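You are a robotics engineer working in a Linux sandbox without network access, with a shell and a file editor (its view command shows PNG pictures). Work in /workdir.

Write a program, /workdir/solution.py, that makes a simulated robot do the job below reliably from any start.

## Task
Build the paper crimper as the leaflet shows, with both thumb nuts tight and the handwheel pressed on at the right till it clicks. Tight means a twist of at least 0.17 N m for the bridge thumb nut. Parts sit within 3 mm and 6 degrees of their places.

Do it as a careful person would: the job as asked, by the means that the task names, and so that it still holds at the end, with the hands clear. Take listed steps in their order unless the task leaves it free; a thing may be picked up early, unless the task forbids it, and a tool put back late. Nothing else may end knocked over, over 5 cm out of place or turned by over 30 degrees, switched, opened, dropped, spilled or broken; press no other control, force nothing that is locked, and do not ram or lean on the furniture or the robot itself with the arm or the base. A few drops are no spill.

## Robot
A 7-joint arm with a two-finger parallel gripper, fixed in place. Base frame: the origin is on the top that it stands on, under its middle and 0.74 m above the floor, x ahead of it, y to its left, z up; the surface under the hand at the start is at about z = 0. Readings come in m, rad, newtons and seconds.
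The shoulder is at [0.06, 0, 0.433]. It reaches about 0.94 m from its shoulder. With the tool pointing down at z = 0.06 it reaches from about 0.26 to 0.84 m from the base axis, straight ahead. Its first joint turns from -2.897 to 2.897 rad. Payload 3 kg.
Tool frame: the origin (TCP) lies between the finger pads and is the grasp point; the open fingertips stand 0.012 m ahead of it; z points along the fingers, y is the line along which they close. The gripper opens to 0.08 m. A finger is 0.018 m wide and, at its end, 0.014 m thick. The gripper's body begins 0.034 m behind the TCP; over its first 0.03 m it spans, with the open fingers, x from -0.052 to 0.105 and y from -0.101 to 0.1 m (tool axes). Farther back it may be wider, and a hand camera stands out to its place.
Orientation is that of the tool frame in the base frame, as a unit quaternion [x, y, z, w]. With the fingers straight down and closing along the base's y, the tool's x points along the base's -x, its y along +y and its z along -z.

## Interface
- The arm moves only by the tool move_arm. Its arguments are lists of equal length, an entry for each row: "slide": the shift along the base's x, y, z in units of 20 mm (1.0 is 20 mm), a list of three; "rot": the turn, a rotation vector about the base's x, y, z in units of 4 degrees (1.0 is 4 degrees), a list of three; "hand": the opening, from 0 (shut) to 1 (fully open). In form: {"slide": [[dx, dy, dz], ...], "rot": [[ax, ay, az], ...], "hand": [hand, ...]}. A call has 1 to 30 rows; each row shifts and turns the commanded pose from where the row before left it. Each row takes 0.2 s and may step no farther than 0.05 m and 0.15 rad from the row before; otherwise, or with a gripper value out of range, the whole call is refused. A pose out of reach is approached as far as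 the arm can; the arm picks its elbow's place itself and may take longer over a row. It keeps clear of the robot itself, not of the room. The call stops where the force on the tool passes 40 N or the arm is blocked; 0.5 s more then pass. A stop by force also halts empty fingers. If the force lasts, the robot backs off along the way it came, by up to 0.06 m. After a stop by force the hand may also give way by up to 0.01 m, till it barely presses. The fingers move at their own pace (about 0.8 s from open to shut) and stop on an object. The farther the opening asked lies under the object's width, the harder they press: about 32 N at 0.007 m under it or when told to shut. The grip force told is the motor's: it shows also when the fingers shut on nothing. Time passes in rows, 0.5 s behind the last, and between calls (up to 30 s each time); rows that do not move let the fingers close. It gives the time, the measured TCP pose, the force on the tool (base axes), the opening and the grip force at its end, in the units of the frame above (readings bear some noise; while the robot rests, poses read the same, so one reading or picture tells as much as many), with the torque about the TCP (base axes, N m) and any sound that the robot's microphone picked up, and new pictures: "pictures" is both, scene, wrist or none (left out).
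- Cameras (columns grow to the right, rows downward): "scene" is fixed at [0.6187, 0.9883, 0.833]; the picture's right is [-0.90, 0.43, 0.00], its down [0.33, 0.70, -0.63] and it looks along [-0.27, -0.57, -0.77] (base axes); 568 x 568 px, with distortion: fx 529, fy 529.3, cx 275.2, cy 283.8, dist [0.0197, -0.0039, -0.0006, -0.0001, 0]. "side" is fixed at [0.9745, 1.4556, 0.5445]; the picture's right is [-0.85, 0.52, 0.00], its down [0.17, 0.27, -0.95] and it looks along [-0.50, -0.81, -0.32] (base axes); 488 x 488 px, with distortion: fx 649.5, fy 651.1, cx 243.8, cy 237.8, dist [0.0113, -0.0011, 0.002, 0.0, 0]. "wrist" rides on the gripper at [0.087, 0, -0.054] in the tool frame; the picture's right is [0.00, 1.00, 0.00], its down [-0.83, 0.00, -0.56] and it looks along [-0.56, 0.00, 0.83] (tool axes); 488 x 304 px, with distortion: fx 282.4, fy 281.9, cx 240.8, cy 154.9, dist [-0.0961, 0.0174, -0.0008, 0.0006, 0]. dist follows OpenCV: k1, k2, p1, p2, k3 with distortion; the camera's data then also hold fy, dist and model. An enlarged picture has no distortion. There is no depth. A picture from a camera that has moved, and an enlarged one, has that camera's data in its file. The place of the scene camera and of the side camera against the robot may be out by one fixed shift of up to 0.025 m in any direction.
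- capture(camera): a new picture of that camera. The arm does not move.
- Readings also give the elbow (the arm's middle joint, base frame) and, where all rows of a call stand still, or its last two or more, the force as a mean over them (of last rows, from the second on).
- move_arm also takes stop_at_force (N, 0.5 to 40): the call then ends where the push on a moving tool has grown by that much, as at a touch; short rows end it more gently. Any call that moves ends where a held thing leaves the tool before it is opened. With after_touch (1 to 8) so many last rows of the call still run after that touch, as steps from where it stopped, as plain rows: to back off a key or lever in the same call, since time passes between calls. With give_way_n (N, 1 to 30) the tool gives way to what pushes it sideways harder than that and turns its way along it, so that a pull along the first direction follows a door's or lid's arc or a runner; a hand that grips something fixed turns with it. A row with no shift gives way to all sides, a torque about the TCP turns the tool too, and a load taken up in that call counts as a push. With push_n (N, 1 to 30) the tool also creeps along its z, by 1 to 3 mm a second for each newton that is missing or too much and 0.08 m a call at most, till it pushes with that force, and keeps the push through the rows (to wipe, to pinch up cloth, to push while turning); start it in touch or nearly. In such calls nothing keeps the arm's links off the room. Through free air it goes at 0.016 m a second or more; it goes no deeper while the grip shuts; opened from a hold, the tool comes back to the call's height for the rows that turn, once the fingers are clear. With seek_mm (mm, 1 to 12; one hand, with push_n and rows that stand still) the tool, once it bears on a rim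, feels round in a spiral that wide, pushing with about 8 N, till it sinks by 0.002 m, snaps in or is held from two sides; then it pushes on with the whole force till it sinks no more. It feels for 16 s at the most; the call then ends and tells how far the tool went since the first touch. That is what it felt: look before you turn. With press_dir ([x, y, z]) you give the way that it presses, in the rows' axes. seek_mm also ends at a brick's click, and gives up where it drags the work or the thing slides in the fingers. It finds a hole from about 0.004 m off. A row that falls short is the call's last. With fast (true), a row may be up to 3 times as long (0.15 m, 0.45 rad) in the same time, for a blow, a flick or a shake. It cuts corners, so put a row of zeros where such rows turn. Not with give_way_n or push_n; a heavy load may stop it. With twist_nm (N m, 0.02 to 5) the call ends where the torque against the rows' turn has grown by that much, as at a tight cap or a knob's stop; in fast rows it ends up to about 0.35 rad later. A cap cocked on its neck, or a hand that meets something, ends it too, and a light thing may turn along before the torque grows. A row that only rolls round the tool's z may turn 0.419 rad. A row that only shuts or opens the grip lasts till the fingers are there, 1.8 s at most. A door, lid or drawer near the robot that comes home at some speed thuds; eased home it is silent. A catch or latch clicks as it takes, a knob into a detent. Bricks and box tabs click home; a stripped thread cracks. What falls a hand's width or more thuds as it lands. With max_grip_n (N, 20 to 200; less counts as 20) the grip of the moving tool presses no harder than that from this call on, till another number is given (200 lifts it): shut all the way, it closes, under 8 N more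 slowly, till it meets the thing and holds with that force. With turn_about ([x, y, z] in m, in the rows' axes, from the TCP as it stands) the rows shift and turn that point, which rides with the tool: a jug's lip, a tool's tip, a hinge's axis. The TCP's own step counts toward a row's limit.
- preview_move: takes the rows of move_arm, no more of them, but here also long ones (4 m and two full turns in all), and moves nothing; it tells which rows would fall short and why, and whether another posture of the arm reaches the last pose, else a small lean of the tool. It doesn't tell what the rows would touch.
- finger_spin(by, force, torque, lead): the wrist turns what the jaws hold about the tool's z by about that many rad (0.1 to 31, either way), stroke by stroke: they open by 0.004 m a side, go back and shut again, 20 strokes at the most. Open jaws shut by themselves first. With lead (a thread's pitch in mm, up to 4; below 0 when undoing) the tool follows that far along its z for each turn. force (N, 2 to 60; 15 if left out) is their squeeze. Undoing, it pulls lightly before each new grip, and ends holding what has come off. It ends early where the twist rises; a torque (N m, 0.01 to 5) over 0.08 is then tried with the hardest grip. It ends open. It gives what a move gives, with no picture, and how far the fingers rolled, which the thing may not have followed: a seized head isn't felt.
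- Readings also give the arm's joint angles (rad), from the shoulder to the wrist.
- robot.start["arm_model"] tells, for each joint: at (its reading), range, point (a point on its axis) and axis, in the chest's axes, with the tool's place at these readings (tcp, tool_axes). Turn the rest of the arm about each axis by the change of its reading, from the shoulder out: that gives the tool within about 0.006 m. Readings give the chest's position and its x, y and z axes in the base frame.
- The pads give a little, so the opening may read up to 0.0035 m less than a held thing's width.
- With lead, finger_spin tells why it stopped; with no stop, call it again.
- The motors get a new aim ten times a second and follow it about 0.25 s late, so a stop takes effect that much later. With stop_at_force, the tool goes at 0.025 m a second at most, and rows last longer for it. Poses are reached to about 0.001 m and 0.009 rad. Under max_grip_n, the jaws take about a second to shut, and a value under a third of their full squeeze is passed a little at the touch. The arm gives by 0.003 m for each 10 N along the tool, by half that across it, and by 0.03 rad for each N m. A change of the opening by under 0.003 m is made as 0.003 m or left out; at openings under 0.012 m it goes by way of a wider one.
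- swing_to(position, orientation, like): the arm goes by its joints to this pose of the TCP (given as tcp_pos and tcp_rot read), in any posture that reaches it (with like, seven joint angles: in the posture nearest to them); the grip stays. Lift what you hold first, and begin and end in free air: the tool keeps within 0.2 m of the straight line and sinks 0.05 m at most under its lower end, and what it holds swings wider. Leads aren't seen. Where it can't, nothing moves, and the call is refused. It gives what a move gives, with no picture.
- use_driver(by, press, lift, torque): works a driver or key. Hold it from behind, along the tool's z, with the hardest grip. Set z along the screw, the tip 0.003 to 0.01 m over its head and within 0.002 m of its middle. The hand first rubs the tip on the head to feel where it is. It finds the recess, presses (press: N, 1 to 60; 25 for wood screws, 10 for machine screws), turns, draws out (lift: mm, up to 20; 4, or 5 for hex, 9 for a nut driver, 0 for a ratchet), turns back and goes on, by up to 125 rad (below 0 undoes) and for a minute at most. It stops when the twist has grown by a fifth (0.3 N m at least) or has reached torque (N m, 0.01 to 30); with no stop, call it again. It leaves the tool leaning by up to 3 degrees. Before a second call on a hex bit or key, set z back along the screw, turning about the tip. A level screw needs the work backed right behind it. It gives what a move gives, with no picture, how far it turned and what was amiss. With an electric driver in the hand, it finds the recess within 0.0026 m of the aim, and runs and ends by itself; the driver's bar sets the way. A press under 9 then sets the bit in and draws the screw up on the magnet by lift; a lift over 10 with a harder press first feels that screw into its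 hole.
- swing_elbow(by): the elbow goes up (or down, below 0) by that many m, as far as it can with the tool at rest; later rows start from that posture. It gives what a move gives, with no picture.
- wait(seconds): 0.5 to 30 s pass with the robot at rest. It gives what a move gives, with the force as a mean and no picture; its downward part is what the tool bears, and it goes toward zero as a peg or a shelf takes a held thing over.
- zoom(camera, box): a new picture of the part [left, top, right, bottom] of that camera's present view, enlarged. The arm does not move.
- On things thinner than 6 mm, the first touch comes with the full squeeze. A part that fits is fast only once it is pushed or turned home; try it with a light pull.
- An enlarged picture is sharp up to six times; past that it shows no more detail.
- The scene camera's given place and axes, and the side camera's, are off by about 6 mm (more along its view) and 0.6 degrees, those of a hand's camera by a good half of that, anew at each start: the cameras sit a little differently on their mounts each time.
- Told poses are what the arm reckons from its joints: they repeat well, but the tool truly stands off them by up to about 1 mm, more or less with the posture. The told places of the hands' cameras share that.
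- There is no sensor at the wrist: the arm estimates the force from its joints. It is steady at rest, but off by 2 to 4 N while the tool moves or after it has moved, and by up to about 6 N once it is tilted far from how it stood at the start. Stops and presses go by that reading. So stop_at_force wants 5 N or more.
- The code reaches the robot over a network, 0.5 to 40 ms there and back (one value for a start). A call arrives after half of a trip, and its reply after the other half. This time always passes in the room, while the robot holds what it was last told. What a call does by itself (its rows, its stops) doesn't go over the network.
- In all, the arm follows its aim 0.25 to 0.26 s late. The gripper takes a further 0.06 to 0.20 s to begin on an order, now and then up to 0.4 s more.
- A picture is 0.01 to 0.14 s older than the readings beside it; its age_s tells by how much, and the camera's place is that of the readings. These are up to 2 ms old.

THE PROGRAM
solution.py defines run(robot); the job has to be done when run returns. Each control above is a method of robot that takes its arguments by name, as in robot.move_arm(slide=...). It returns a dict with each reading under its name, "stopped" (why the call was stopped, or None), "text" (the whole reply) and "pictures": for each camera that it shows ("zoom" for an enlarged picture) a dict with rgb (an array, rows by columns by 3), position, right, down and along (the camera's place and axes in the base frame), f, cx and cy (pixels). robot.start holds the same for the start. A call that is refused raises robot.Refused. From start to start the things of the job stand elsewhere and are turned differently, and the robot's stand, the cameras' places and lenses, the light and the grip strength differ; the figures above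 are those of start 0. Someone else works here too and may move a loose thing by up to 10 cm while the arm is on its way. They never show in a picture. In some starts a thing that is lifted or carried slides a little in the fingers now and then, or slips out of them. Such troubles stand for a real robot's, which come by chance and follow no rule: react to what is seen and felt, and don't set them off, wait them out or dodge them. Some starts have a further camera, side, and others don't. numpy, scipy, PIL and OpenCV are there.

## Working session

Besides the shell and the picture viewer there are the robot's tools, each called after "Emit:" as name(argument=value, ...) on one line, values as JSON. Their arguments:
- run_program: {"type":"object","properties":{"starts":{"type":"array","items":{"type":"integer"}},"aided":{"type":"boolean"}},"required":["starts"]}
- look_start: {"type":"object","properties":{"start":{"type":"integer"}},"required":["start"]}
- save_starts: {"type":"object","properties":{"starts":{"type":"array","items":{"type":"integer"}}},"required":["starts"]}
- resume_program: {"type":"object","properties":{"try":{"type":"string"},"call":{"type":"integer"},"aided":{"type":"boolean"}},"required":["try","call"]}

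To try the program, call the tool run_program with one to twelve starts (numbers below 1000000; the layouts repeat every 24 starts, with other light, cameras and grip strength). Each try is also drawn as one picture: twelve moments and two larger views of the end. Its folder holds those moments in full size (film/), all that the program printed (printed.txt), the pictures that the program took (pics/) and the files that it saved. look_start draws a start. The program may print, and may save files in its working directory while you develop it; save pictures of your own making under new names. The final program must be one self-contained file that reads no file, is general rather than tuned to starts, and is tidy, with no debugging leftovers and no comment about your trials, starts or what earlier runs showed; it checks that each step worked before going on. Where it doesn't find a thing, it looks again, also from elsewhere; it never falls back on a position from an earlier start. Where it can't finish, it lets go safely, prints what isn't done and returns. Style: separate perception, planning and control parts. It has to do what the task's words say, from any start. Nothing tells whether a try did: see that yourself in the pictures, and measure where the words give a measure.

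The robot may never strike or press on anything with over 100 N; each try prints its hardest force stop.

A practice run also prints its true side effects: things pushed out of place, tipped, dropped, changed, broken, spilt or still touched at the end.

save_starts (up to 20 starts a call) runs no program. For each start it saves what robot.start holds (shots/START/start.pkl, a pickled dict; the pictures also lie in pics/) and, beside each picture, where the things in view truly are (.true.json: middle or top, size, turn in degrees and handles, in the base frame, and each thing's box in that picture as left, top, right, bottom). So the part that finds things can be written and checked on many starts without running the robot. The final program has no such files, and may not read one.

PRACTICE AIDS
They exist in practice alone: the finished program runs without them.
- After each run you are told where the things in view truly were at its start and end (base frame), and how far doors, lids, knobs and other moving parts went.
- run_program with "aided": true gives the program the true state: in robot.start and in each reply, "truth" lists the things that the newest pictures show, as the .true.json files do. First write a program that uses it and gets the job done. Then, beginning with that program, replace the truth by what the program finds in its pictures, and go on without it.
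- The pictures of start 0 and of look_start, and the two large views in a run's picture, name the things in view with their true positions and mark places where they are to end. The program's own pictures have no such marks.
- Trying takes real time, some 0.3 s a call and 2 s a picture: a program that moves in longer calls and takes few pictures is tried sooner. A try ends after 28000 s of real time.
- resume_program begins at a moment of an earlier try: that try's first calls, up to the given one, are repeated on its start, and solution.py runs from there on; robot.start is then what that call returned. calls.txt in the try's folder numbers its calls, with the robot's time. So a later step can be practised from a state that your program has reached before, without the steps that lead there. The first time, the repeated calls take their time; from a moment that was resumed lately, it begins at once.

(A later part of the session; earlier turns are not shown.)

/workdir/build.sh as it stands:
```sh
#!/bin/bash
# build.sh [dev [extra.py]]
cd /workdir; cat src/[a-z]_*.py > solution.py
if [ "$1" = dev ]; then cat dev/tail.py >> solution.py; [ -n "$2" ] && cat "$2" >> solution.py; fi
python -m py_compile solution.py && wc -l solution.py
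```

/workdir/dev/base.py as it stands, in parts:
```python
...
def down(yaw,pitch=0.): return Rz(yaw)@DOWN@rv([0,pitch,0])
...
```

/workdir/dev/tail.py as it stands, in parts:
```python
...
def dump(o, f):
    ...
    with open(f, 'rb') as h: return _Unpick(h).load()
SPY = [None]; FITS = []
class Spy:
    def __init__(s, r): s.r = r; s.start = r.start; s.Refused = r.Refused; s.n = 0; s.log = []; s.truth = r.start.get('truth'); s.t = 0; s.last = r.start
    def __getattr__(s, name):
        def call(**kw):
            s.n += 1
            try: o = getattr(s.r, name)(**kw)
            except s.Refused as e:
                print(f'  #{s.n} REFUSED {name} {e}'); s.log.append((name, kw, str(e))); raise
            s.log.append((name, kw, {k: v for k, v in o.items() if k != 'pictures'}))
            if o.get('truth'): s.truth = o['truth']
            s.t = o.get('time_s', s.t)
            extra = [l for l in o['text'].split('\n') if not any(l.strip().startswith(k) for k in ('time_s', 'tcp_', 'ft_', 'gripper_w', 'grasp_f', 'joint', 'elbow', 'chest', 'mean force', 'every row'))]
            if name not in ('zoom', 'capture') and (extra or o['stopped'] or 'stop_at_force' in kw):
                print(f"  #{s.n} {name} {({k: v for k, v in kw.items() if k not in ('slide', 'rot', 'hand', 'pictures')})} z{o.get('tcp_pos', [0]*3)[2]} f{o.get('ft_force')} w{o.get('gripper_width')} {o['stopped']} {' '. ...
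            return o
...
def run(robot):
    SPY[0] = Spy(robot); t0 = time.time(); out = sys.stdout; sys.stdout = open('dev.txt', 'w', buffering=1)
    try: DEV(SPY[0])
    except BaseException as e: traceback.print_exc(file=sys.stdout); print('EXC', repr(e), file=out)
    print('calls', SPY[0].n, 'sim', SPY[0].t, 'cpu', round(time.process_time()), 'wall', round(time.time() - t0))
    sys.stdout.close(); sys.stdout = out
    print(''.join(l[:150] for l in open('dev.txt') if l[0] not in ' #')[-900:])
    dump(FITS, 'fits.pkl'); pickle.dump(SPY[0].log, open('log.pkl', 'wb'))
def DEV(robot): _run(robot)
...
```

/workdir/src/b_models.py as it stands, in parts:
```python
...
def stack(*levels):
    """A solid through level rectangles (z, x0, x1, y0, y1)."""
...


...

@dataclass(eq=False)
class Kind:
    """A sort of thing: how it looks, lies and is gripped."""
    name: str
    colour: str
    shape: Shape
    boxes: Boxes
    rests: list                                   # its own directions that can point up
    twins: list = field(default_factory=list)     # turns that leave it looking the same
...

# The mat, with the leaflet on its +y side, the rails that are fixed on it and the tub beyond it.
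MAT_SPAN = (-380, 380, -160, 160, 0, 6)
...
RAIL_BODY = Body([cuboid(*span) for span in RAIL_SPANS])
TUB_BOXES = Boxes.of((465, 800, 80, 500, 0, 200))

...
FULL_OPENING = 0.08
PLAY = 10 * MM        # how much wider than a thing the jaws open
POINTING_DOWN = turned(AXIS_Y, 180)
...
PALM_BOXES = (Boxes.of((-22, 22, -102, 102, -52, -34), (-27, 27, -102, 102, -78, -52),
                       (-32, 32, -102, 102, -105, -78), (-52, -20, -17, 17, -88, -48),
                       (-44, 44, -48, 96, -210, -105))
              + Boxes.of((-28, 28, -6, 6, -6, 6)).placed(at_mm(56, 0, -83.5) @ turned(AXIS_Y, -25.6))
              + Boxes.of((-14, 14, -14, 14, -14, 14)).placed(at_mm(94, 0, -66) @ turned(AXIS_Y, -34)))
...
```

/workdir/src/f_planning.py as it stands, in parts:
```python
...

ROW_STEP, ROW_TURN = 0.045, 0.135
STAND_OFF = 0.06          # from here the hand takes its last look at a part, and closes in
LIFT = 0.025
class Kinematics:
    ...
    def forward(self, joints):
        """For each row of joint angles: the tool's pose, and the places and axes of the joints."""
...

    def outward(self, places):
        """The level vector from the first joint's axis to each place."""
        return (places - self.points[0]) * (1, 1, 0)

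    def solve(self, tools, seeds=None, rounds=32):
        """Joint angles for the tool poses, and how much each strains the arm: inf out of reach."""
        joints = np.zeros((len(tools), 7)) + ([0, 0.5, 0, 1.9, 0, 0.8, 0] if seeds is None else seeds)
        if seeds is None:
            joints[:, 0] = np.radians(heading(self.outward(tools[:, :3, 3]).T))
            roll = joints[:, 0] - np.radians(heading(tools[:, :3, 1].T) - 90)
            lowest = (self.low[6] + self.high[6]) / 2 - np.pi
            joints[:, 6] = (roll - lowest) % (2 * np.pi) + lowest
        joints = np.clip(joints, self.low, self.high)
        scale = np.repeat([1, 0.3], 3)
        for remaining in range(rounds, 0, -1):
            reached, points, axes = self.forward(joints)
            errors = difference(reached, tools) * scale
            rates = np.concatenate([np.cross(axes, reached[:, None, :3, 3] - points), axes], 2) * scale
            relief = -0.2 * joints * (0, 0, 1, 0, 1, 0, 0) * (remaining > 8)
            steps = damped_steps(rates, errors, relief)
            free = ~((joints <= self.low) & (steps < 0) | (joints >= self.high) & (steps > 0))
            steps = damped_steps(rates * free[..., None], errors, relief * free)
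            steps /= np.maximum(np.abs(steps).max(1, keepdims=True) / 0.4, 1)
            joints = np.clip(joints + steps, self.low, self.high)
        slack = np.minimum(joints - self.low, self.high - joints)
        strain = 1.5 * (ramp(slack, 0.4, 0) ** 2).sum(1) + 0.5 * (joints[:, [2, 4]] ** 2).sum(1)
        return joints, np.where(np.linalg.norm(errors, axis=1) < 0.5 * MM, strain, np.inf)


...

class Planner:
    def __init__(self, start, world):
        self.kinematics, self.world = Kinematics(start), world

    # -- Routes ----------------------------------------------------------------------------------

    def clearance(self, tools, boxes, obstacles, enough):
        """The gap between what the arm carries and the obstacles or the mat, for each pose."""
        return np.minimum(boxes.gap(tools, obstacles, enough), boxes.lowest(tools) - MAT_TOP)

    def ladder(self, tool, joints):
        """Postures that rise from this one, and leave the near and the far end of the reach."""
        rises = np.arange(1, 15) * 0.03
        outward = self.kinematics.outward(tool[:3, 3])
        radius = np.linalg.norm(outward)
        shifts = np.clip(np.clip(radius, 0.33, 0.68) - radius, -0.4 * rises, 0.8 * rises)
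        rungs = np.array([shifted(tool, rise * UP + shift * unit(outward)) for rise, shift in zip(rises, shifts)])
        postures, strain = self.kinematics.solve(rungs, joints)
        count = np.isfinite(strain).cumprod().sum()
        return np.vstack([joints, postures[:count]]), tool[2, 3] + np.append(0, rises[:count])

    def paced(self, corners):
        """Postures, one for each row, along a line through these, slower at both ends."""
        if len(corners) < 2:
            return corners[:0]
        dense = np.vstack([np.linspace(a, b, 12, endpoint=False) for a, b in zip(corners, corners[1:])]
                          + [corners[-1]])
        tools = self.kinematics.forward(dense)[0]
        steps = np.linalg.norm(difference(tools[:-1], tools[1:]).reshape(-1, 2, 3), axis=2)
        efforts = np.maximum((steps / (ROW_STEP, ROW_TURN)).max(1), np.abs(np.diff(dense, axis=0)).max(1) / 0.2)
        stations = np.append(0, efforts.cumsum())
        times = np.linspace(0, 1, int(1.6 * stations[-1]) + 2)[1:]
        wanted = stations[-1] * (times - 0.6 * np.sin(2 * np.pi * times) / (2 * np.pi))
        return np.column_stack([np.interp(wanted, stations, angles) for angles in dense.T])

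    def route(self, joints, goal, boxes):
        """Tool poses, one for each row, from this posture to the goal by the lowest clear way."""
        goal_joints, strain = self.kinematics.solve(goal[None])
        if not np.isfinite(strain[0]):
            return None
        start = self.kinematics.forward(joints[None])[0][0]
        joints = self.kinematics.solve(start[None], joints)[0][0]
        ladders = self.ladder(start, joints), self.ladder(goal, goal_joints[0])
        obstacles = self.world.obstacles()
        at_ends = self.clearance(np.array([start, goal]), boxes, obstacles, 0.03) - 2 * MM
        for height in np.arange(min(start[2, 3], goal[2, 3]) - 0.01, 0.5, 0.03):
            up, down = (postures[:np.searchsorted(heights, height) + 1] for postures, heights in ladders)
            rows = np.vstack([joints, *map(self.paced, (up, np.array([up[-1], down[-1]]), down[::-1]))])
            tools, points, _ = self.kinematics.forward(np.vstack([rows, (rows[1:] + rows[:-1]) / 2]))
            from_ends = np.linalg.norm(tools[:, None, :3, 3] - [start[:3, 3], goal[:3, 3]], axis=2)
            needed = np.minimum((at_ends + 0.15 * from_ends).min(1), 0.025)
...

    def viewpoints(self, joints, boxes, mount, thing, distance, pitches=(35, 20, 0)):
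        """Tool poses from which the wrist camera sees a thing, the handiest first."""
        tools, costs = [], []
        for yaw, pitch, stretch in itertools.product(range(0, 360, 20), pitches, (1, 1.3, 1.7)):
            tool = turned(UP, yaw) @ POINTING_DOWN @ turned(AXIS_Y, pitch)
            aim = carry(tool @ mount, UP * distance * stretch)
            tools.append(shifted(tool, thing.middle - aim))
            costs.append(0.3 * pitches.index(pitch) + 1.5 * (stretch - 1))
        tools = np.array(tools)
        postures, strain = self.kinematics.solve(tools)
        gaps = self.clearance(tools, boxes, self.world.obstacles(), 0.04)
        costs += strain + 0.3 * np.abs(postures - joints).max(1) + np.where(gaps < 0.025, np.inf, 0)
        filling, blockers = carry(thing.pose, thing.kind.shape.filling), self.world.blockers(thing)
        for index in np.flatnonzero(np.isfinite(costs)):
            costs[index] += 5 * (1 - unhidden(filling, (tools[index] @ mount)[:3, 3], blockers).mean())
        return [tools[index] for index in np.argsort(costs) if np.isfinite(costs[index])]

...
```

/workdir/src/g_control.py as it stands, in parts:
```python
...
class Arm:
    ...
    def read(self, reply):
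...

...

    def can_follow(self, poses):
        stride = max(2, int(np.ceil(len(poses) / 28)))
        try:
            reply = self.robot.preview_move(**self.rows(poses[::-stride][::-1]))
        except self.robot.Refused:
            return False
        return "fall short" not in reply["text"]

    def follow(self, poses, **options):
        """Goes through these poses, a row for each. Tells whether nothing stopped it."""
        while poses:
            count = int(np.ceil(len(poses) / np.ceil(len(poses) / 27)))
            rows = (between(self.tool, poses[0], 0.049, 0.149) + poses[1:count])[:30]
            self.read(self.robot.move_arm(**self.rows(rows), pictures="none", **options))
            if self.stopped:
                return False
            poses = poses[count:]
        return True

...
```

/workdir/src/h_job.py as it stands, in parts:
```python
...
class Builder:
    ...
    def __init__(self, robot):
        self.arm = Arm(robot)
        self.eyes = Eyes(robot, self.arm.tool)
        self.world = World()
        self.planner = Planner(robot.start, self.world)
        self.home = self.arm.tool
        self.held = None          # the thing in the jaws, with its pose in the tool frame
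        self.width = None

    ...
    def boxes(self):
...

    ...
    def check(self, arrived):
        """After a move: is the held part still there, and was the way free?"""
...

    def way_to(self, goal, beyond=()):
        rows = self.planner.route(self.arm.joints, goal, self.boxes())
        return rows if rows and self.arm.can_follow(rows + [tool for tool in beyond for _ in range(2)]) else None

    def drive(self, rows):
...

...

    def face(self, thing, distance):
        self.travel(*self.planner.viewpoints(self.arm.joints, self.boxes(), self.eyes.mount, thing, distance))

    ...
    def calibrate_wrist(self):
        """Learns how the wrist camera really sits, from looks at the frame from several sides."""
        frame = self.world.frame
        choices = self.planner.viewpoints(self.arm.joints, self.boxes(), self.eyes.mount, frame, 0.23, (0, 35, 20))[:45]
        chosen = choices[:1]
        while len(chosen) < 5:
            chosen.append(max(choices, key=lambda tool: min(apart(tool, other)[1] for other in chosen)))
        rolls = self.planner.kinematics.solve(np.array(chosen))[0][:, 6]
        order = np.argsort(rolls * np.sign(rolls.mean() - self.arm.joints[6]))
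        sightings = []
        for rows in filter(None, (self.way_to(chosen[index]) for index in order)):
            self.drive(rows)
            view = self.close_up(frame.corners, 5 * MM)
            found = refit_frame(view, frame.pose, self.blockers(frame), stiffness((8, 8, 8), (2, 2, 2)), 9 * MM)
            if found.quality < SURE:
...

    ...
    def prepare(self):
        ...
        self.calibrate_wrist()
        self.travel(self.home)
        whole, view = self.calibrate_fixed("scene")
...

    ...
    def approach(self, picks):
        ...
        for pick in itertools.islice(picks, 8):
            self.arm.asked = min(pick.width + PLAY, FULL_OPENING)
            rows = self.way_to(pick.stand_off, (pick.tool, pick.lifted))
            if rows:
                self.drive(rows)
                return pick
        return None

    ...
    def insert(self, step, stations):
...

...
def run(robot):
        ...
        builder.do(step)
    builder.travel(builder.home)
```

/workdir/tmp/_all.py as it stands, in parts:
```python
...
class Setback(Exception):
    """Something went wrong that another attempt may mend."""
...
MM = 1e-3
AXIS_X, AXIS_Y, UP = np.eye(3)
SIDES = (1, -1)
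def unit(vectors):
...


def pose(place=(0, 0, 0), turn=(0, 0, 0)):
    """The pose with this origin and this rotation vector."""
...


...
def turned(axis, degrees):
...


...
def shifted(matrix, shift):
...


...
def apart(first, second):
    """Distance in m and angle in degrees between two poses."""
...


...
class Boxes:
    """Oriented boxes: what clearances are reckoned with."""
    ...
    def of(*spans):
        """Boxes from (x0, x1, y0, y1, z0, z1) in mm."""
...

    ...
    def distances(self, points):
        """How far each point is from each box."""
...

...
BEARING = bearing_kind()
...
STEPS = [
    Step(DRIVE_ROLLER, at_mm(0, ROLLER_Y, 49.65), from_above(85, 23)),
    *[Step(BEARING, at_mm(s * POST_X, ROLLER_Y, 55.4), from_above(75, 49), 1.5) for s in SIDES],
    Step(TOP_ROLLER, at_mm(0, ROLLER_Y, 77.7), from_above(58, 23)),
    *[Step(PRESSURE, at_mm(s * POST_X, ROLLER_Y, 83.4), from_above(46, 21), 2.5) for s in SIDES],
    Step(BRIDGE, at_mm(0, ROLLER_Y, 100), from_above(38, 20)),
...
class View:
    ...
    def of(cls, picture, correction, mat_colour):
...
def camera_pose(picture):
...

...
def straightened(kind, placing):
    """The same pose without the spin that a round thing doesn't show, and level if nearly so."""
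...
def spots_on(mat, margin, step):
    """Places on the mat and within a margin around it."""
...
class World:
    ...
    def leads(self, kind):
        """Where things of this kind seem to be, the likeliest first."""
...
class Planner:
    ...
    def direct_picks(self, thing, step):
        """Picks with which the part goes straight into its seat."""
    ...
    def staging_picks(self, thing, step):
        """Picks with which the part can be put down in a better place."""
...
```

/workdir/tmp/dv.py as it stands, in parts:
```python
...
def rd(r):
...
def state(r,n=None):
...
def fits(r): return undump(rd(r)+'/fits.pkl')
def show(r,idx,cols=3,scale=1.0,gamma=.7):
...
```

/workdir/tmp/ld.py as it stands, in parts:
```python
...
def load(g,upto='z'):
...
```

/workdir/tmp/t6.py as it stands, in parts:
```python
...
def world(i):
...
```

View /workdir/tmp/a.png

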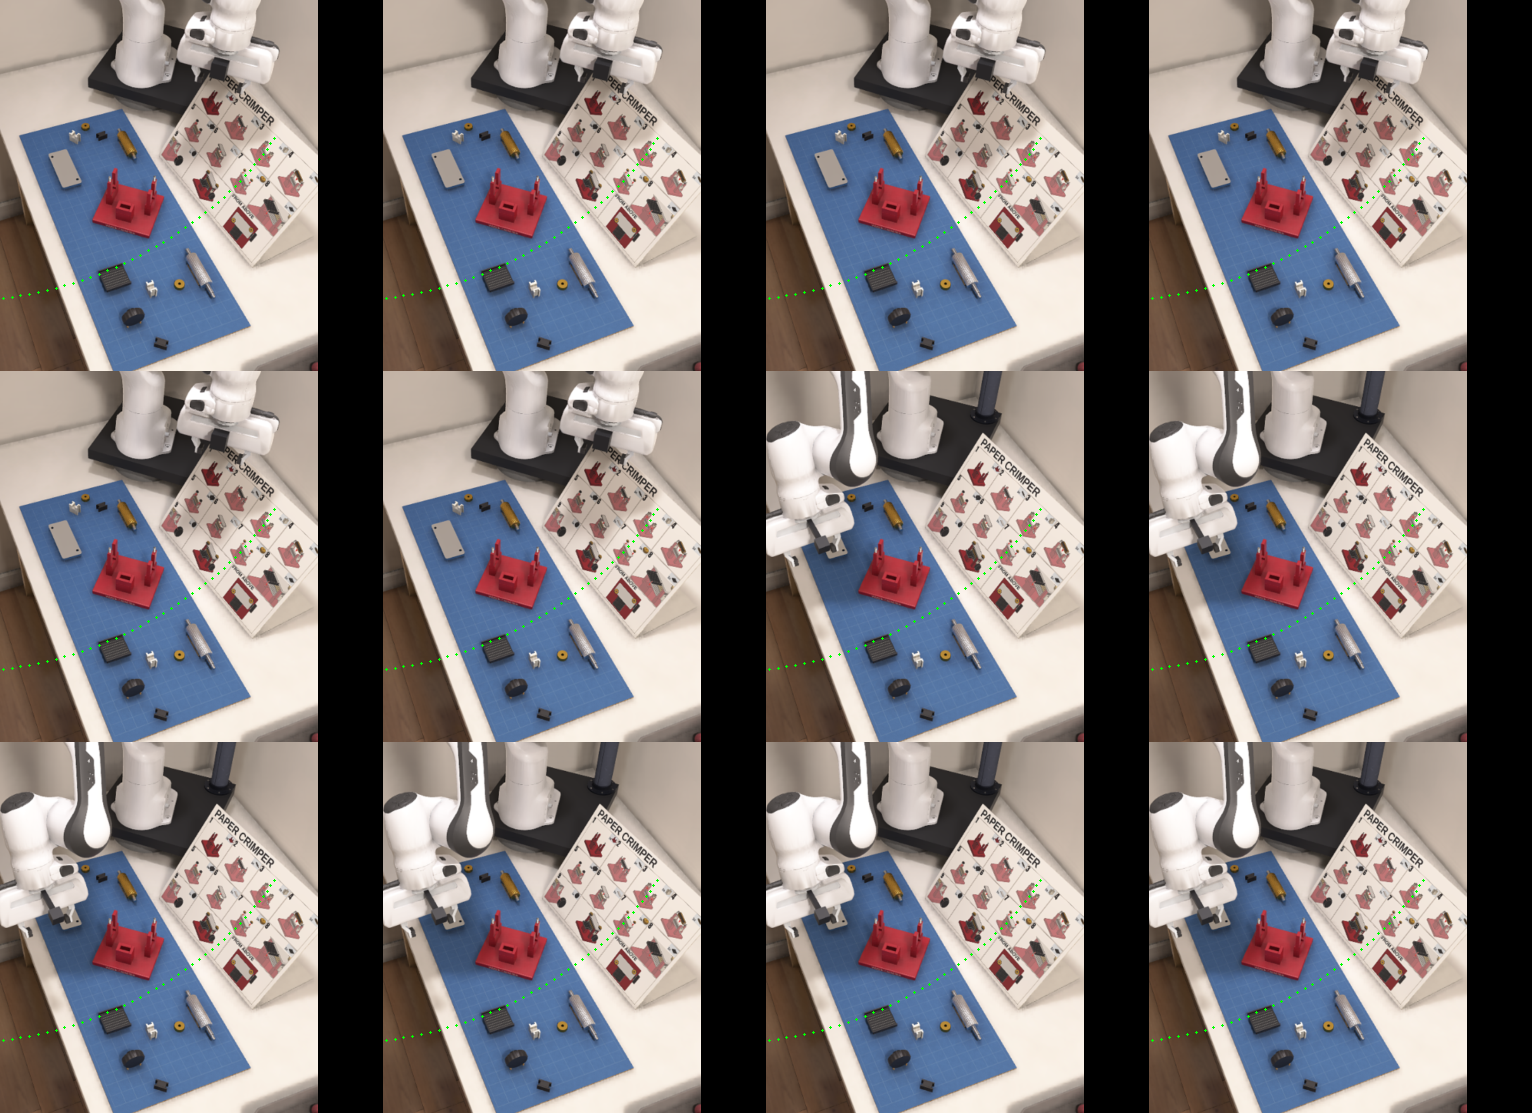

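```bash
cd /workdir/src; python - <<'E'
s=open('b_models.py').read()
s=s.replace("# The mat, with the leaflet on its +y side, the rails that are fixed on it and the tub beyond it.","# The mat, with the leaflet on its +y side, the rails on it, and the tub and the wall at its ends.")
s=s.replace("TUB_BOXES = Boxes.of((465, 800, 80, 500, 0, 200))","SURROUNDINGS = Boxes.of((465, 800, 80, 500, 0, 200), (-1200, -665, -1500, 1500, 0, 1500))")
open('b_models.py','w').write(s)
s=open('e_world.py').read()
s=s.replace("TUB_BOXES","SURROUNDINGS")
open('e_world.py','w').write(s)
s=open('f_planning.py').read()
s=s.replace("ROW_STEP, ROW_TURN = 0.045, 0.135\n","")
s=s.replace('''    def outward(self, places):''','''    def skeleton(self, joints):
        """For each posture, points that run along the inside of the elbow and the forearm."""
        _, points, axes = self.forward(joints)
        elbow, wrist = points[:, 3], points[:, 5]
        behind = [start + axis * ((elbow - start) * axis).sum(1, keepdims=True)
                  for start, axis in ((points[:, 1], axes[:, 2]), (wrist, axes[:, 4]))]
        beside = [elbow + side * 0.05 * axes[:, 3] for side in SIDES]
        return np.stack([behind[0], *beside, *np.linspace(behind[1], wrist, 5)], axis=1)

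    def outward(self, places):''')
s=s.replace("def solve(self, tools, seeds=None, rounds=32):","def solve(self, tools, seeds=None, rounds=32):").replace("(remaining > 8)","(remaining > 10)")
old=s[s.index("    def ladder(self"):s.index("    def viewpoints(self")]
new='''    def ladder(self, tool, joints):
        """Poses and postures that rise from these, away from the near or far end of the reach."""
        rises = np.arange(15) * 0.03
        outward = self.kinematics.outward(tool[:3, 3])
        radius = np.linalg.norm(outward)
        shifts = np.clip(np.clip(radius, 0.33, 0.68) - radius, -0.4 * rises, 0.8 * rises)
        rungs = np.array([shifted(tool, rise * UP + shift * unit(outward)) for rise, shift in zip(rises, shifts)])
        postures, strain = self.kinematics.solve(rungs, joints, 10)
        count = 1 + np.isfinite(strain[1:]).cumprod().sum()
        return rungs[:count], postures[:count]

    def swings(self, start, end):
        """Postures that divide a straight line of the joints so that no part of it bulges much."""
        for count in range(1, 6):
            postures = np.linspace(start, end, 8 * count + 1)
            places = self.kinematics.forward(postures)[0][:, :3, 3]
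            pieces = [places[first:first + 9] for first in range(0, 8 * count, 8)]
            if all(np.linalg.norm(piece - np.linspace(piece[0], piece[-1], 9), axis=1).max() < 0.12
                   and piece[:, 2].min() > piece[[0, -1], 2].min() - 0.03 for piece in pieces):
                break
        return postures[8::8]

    def route(self, joints, goal, boxes):
        """The lowest clear way from this posture to a tool pose, or None."""
        goal_joints, strain = self.kinematics.solve(goal[None])
        if not np.isfinite(strain[0]):
            return None
        start = self.kinematics.forward(joints[None])[0][0]
        ladders = self.ladder(start, joints), self.ladder(goal, goal_joints[0])
        obstacles = self.world.obstacles()
        at_ends = self.clearance(np.array([start, goal]), boxes, obstacles, 0.03) - 2 * MM
        elbow_room = min(0.07, obstacles.distances(self.kinematics.skeleton(joints[None])).min() - 0.01)
        for height in np.arange(min(start[2, 3], goal[2, 3]) - 0.01, 0.5, 0.03):
            (rise, up), (fall, down) = ([part[:np.searchsorted(ladder[0][:, 2, 3], height) + 1] for part in ladder]
                                        for ladder in ladders)
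            across = np.linspace(up[-1], down[-1], int(np.abs(up[-1] - down[-1]).max() / 0.04) + 2)
            postures = np.vstack([up, (up[1:] + up[:-1]) / 2, across, down, (down[1:] + down[:-1]) / 2])
            tools = self.kinematics.forward(postures)[0]
            from_ends = np.linalg.norm(tools[:, None, :3, 3] - [start[:3, 3], goal[:3, 3]], axis=2)
            needed = np.minimum((at_ends + 0.15 * from_ends).min(1), 0.025)
            needed[2 * len(up) - 1:][:len(across)].clip(0.012, out=needed[2 * len(up) - 1:][:len(across)])
            if ((self.clearance(tools, boxes, obstacles, 0.03) >= needed).all()
                    and obstacles.distances(self.kinematics.skeleton(postures)).min() > elbow_room):
                swings = self.swings(up[-1], down[-1])
                ends = [*self.kinematics.forward(swings)[0][:-1], fall[-1]]
                return Route(list(rise[1:]), list(zip(ends, swings)), list(fall[-2::-1]))
        return None

    def parking(self, joints, eye):
        """Tool poses in which the arm hides little of the mat from a fixed camera, the best first."""
        tools = np.array([turned(UP, bearing) @ pose((radius, 0, height)) @ POINTING_DOWN
                          for bearing in range(-120, 121, 15) for radius in (0.42, 0.55) for height in (0.36, 0.48)])
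        postures, strain = self.kinematics.solve(tools)
        hands = (tools[:, None] @ PALM_BOXES.poses)[..., :3, 3]
        bulk = np.concatenate([self.kinematics.skeleton(postures), hands, tools[:, None, :3, 3]], axis=1)
        rays = unit(np.insert(spots_on(self.world.mat, 0.08, 0.04), 2, 0, axis=1) - eye)
        misses = np.linalg.norm(np.cross((bulk - eye)[:, :, None], rays), axis=-1).min(1)
        costs = strain + 20 * (misses < 0.11).mean(1) + 0.3 * np.abs(postures - joints)[:, :4].max(1)
        return [tools[index] for index in np.argsort(costs)]

'''
s=s.replace(old,new)
s=s.replace('''class Planner:''','''@dataclass
class Route:
    rise: list                # tool poses, straight up
    swings: list              # tool poses and their postures, to go to by the joints
    fall: list                # tool poses, straight down


class Planner:''')
s=s.replace('''            needed[2 * len(up) - 1:][:len(across)].clip(0.012, out=needed[2 * len(up) - 1:][:len(across)])
''','''            needed[:len(across)] = np.maximum(needed[:len(across)], 0.012)
''').replace("np.vstack([up, (up[1:] + up[:-1]) / 2, across, down,","np.vstack([across, up, (up[1:] + up[:-1]) / 2, down,")
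open('f_planning.py','w').write(s)

s=open('g_control.py').read()
old=s[s.index("    def can_follow("):s.index("    def follow(")]
s=s.replace(old,'''    def can_reach(self, *poses):
        return "fall short" not in self.robot.preview_move(**self.rows(poses))["text"]

    def swing(self, tool, joints):
        """Goes by the joints to this pose and posture. Tells whether the robot agreed to."""
        try:
            self.read(self.robot.swing_to(position=tool[:3, 3].tolist(), like=joints.tolist(),
                                          orientation=Rotation.from_matrix(tool[:3, :3]).as_quat().tolist()))
        except self.robot.Refused:
            return False
        return True

''')
open('g_control.py','w').write(s)

s=open('h_job.py').read()
old=s[s.index("    def way_to("):s.index("    def face(")]
s=s.replace(old,'''    def try_travel(self, goal):
        """Goes to this pose if there is a clear way, and tells whether there was."""
        route = self.planner.route(self.arm.joints, goal, self.boxes())
        if route is None:
            return False
        self.check(self.arm.follow(route.rise))
        for tool, joints in route.swings:
            if not self.arm.swing(tool, joints):
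                return False
            self.check(not self.arm.stopped)
        self.check(self.arm.follow(route.fall + route.fall[-1:]))
        return apart(self.arm.tool, goal)[0] < 5 * MM

    def travel(self, *goals):
        """Goes to the first of these poses that it can get to."""
        if not any(map(self.try_travel, goals[:10])):
            raise Setback("there is no clear way")

    def park(self, name="scene"):
        eye = (camera_pose(self.eyes.lenses[name]) @ self.eyes.corrections[name])[:3, 3]
        self.travel(*self.planner.parking(self.arm.joints, eye))

''')
s=s.replace('''        for rows in filter(None, (self.way_to(chosen[index]) for index in order)):
            self.drive(rows)
''','''        for _ in filter(self.try_travel, (chosen[index] for index in order)):
''')
s=s.replace("self.travel(self.home)","self.park()").replace("builder.travel(builder.home)","builder.park()").replace("        self.home = self.arm.tool\n","")
s=s.replace('''            self.arm.asked = min(pick.width + PLAY, FULL_OPENING)
            rows = self.way_to(pick.stand_off, (pick.tool, pick.lifted))
            if rows:
                self.drive(rows)
                return pick
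''','''            if self.try_travel(pick.stand_off) and self.arm.can_reach(pick.tool, pick.lifted):
                return pick
''')
open('h_job.py','w').write(s)
s=open('../dev/tail.py').read()
s=s.replace('''            s.t = o.get('time_s', s.t)
''','''            if name == 'swing_to': SW.append((round(o['time_s'] - s.t, 1), round(np.abs(np.array(o['joint angles']) - s.q).max(), 2), round(np.abs(np.array(o['joint angles']) - kw['like']).max(), 2)))
            s.t = o.get('time_s', s.t); s.q = np.array(o.get('joint angles', s.q))
''').replace("s.last = r.start","s.q = np.array(r.start['joint angles'])").replace("SPY = [None];","SPY = [None]; SW = [];")
s=s.replace("    dump(FITS, 'fits.pkl');","    pickle.dump(SW, open('sw.pkl', 'wb')); dump(FITS, 'fits.pkl');")
s=s.replace("'mean force', 'every row')","'mean force', 'every row', 'hardest', 'stops so far')")
open('../dev/tail.py','w').write(s)
E
../build.sh dev
```

```text
2077 solution.py
```

Emit:
run_program(starts=[6])

```text
start 6: the program ran to its end; ended at 95 s after 55 calls; force stops 0; side effects: none; picture: runs/011_start6/film.png
truly, at the start (base frame, m): paper crimper frame middle [0.481, 0.141, 0.064], turned 94.0 degrees; silver drive roller middle [0.592, 0.366, 0.024], turned -55.0 degrees; gold top roller middle [0.276, 0.05, 0.024], turned -44.0 degrees; white bearing block middle [0.308, -0.097, 0.02], turned -11.0 degrees; black pressure block middle [0.266, -0.032, 0.014], turned 51.0 degrees; white bearing block middle [0.677, 0.278, 0.02], turned -45.0 degrees; black pressure block middle [0.788, 0.344, 0.014], turned -174.0 degrees; silver bridge middle [0.424, -0.071, 0.017], turned 45.0 degrees; black feed plate middle [0.686, 0.191, 0.02], turned 45.0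 degrees; bridge thumb nut middle [0.251, -0.091, 0.012], turned -86.0 degrees; bridge thumb nut middle [0.636, 0.332, 0.012], turned -44.0 degrees; black handwheel middle [0.761, 0.266, 0.034], turned -136.0 degrees; paper crimper leaflet middle [0.312, 0.365, 0.133], turned 53.0 degrees; blue project board middle [0.509, 0.127, 0.011], turned 45.0 degrees
truly, at the end (base frame, m): paper crimper frame middle [0.481, 0.141, 0.064], turned 94.0 degrees; silver drive roller middle [0.463, 0.147, 0.056], turned -176.0 degrees; gold top roller middle [0.276, 0.05, 0.024], turned -42.0 degrees; white bearing block middle [0.308, -0.097, 0.02], turned -11.0 degrees; black pressure block middle [0.266, -0.032, 0.014], turned 51.0 degrees; white bearing block middle [0.677, 0.278, 0.02], turned -45.0 degrees; black pressure block middle [0.788, 0.344, 0.014], turned -174.0 degrees; silver bridge middle [0.424, -0.071, 0.017], turned 45.0 degrees; black feed plate middle [0.686, 0.191, 0.02], turned 45.0 degrees; bridge thumb nut middle [0.251, -0.091, 0.012], turned -86.0 degrees; bridge thumb nut middle [0.636, 0.332, 0.012], turned -44.0 degrees; black handwheel middle [0.761, 0.266, 0.034], turned -136.0 degrees; blue project board middle [0.509, 0.127, 0.011], turned 45.0 degrees
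EXC Setback('given up')
white bearing block: the white bearing block can't be gripped
white bearing block: the white bearing block can't be gripped
white bearing block: the white bearing block can't be gripped
Traceback (most recent call last):
<run_path>.Setback: given up
calls 55 sim 95.0 cpu 44 wall 108
```

```bash
cd /workdir/tmp; sed -n '1,24p' ../runs/011_start6/dev.txt | cut -c1-200; cat > t9.py <<'E'
from dv import *
print(pickle.load(open(rd(11)+'/sw.pkl','rb')))
b,n,a=state(11); P=b.planner; W=b.world
th=W.leads(BEARING)[0]; th.pose=fits(11)[-1][3]; print(th.pose.round(3)); print(straightened(BEARING,th.pose).round(3))
print([ (t.kind.name,np.round(t.middle-th.middle,3)) for t in W.loose if np.linalg.norm(t.middle-th.middle)<.15])
print(len(list(P.direct_picks(th,STEPS[1]))),len(list(P.staging_picks(th,STEPS[1]))))
show(11,[5,6,7,9,12,13])
E
python t9.py
```

```text
#1 t0 find_frame 
  #5 [0] frame frame q0.85 (s0.75 c0.99 v1.00) d1.9 -2.2 -0.9 0.3 -0.4 0.0
  #7 [1] frame frame q0.86 (s0.80 c0.85 v1.00) d0.5 0.5 -2.3 -0.2 -0.1 -0.0
  #9 [2] frame frame q0.83 (s0.76 c0.86 v1.00) d0.7 1.8 -2.2 -0.4 -0.2 0.0
  #11 [3] frame frame q0.84 (s0.73 c0.99 v1.00) d-1.0 2.6 -0.9 -0.6 -0.4 0.0
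  #13 [4] frame frame q0.83 (s0.72 c0.99 v1.00) d-2.7 -2.1 -1.0 0.0 -0.9 -0.1
#21 t28 do ===== 0 silver drive roller
  #23 [5] loose roller q0.79 (s0.66 c1.00 v1.00) d-0.0 0.0 -1.7 -0.7 -1.3 -0.1 at [592.8 366.1  19.9]
#25 t60 take silver drive roller p0 r-0 w28 [-10.   6.] c0.6
  #26 [6] loose roller q0.72 (s0.56 c0.96 v1.00) d0.0 0.0 3.6 -0.0 0.0 -0.0 at [592.8 366.2  23.4]
  #29 move_arm {'stop_at_force': 9} z0.0297 f[-1.6, 0.8, 0.5] w0.0384 None 
  #37 [7] held roller q0.69 (s0.57 c0.96 v0.67) d-0.9 -0.4 -0.7 -0.0 0.3 0.0
  #38 [8] frame frame q0.80 (s0.70 c0.89 v0.71) d0.1 0.1 0.1 0.0 0.0 -0.0
  #40 [9] held roller q0.68 (s0.64 c0.75 v0.54) d0.2 -0.0 0.3 0.0 -0.1 0.0
  #41 [10] frame frame q0.74 (s0.76 c0.71 v0.58) d-0.0 -0.2 0.0 0.0 0.1 0.2
#42 t79 insert 
  #43 move_arm {'stop_at_force': 12} z0.062 f[-2.8, -0.2, -1.9] w0.027 None 
  #46 [11] frame frame q0.71 (s0.66 c0.76 v1.00) d0.2 -0.0 0.1 -0.0 -0.1 -0.2
  #47 [12] seated roller q0.65 (s0.50 c0.88 v0.81) d-0.2 0.2 -0.3 0.5 1.2 0.3
#47 t86 do ===== 1 white bearing block
  #51 [13] loose block q0.85 (s0.76 c0.98 v1.00) d-0.0 0.3 0.1 1.1 0.2 0.1 at [308.2 -96.3  21.1]
white bearing block: the white bearing block can't be gripped
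  #53 [14] loose block q0.88 (s0.80 c1.00 v1.00) d0.1 0.2 -0.8 0.8 -0.5 -0.1 at [308.3 -97.   20. ]
white bearing block: the white bearing block can't be gripped
[(6.5, np.float64(0.72), np.float64(0.0)), (6.5, np.float64(1.26), np.float64(0.04)), (2.9, np.float64(1.46), np.float64(0.01)), (1.7, np.float64(0.47), np.float64(0.03)), (2.4, np.float64(1.05), np.float64(0.06)), (3.1, np.float64(1.66), np.float64(0.02)), (5.4, np.float64(3.25), np.float64(0.07)), (29.1, np.float64(1.06), np.float64(0.01)), (2.6, np.float64(0.72), np.float64(0.02)), (2.3, np.float64(1.16), np.float64(0.04)), (2.3, np.float64(1.19), np.float64(0.0)), (2.3, np.float64(0.0), np.float64(0.01)), (1.8, np.float64(0.01), np.float64(0.01))]
[[-0.981  0.196  0.001  0.308]
 [ 0.196  0.981 -0.001 -0.097]
 [-0.001 -0.    -1.     0.034]
 [ 0.     0.     0.     1.   ]]
[[-0.981  0.196  0.     0.308]
 [ 0.196  0.981 -0.    -0.097]
 [-0.    -0.    -1.     0.034]
 [ 0.     0.     0.     1.   ]]
[('silver bridge', array([ 0.114,  0.024, -0.007])), ('gold top roller', array([-0.035,  0.146,  0.   ])), ('thumb nut', array([-0.058,  0.005, -0.008])), ('white bearing block', array([0., 0., 0.])), ('black pressure block', array([-0.043,  0.064, -0.006]))]
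0 0
```

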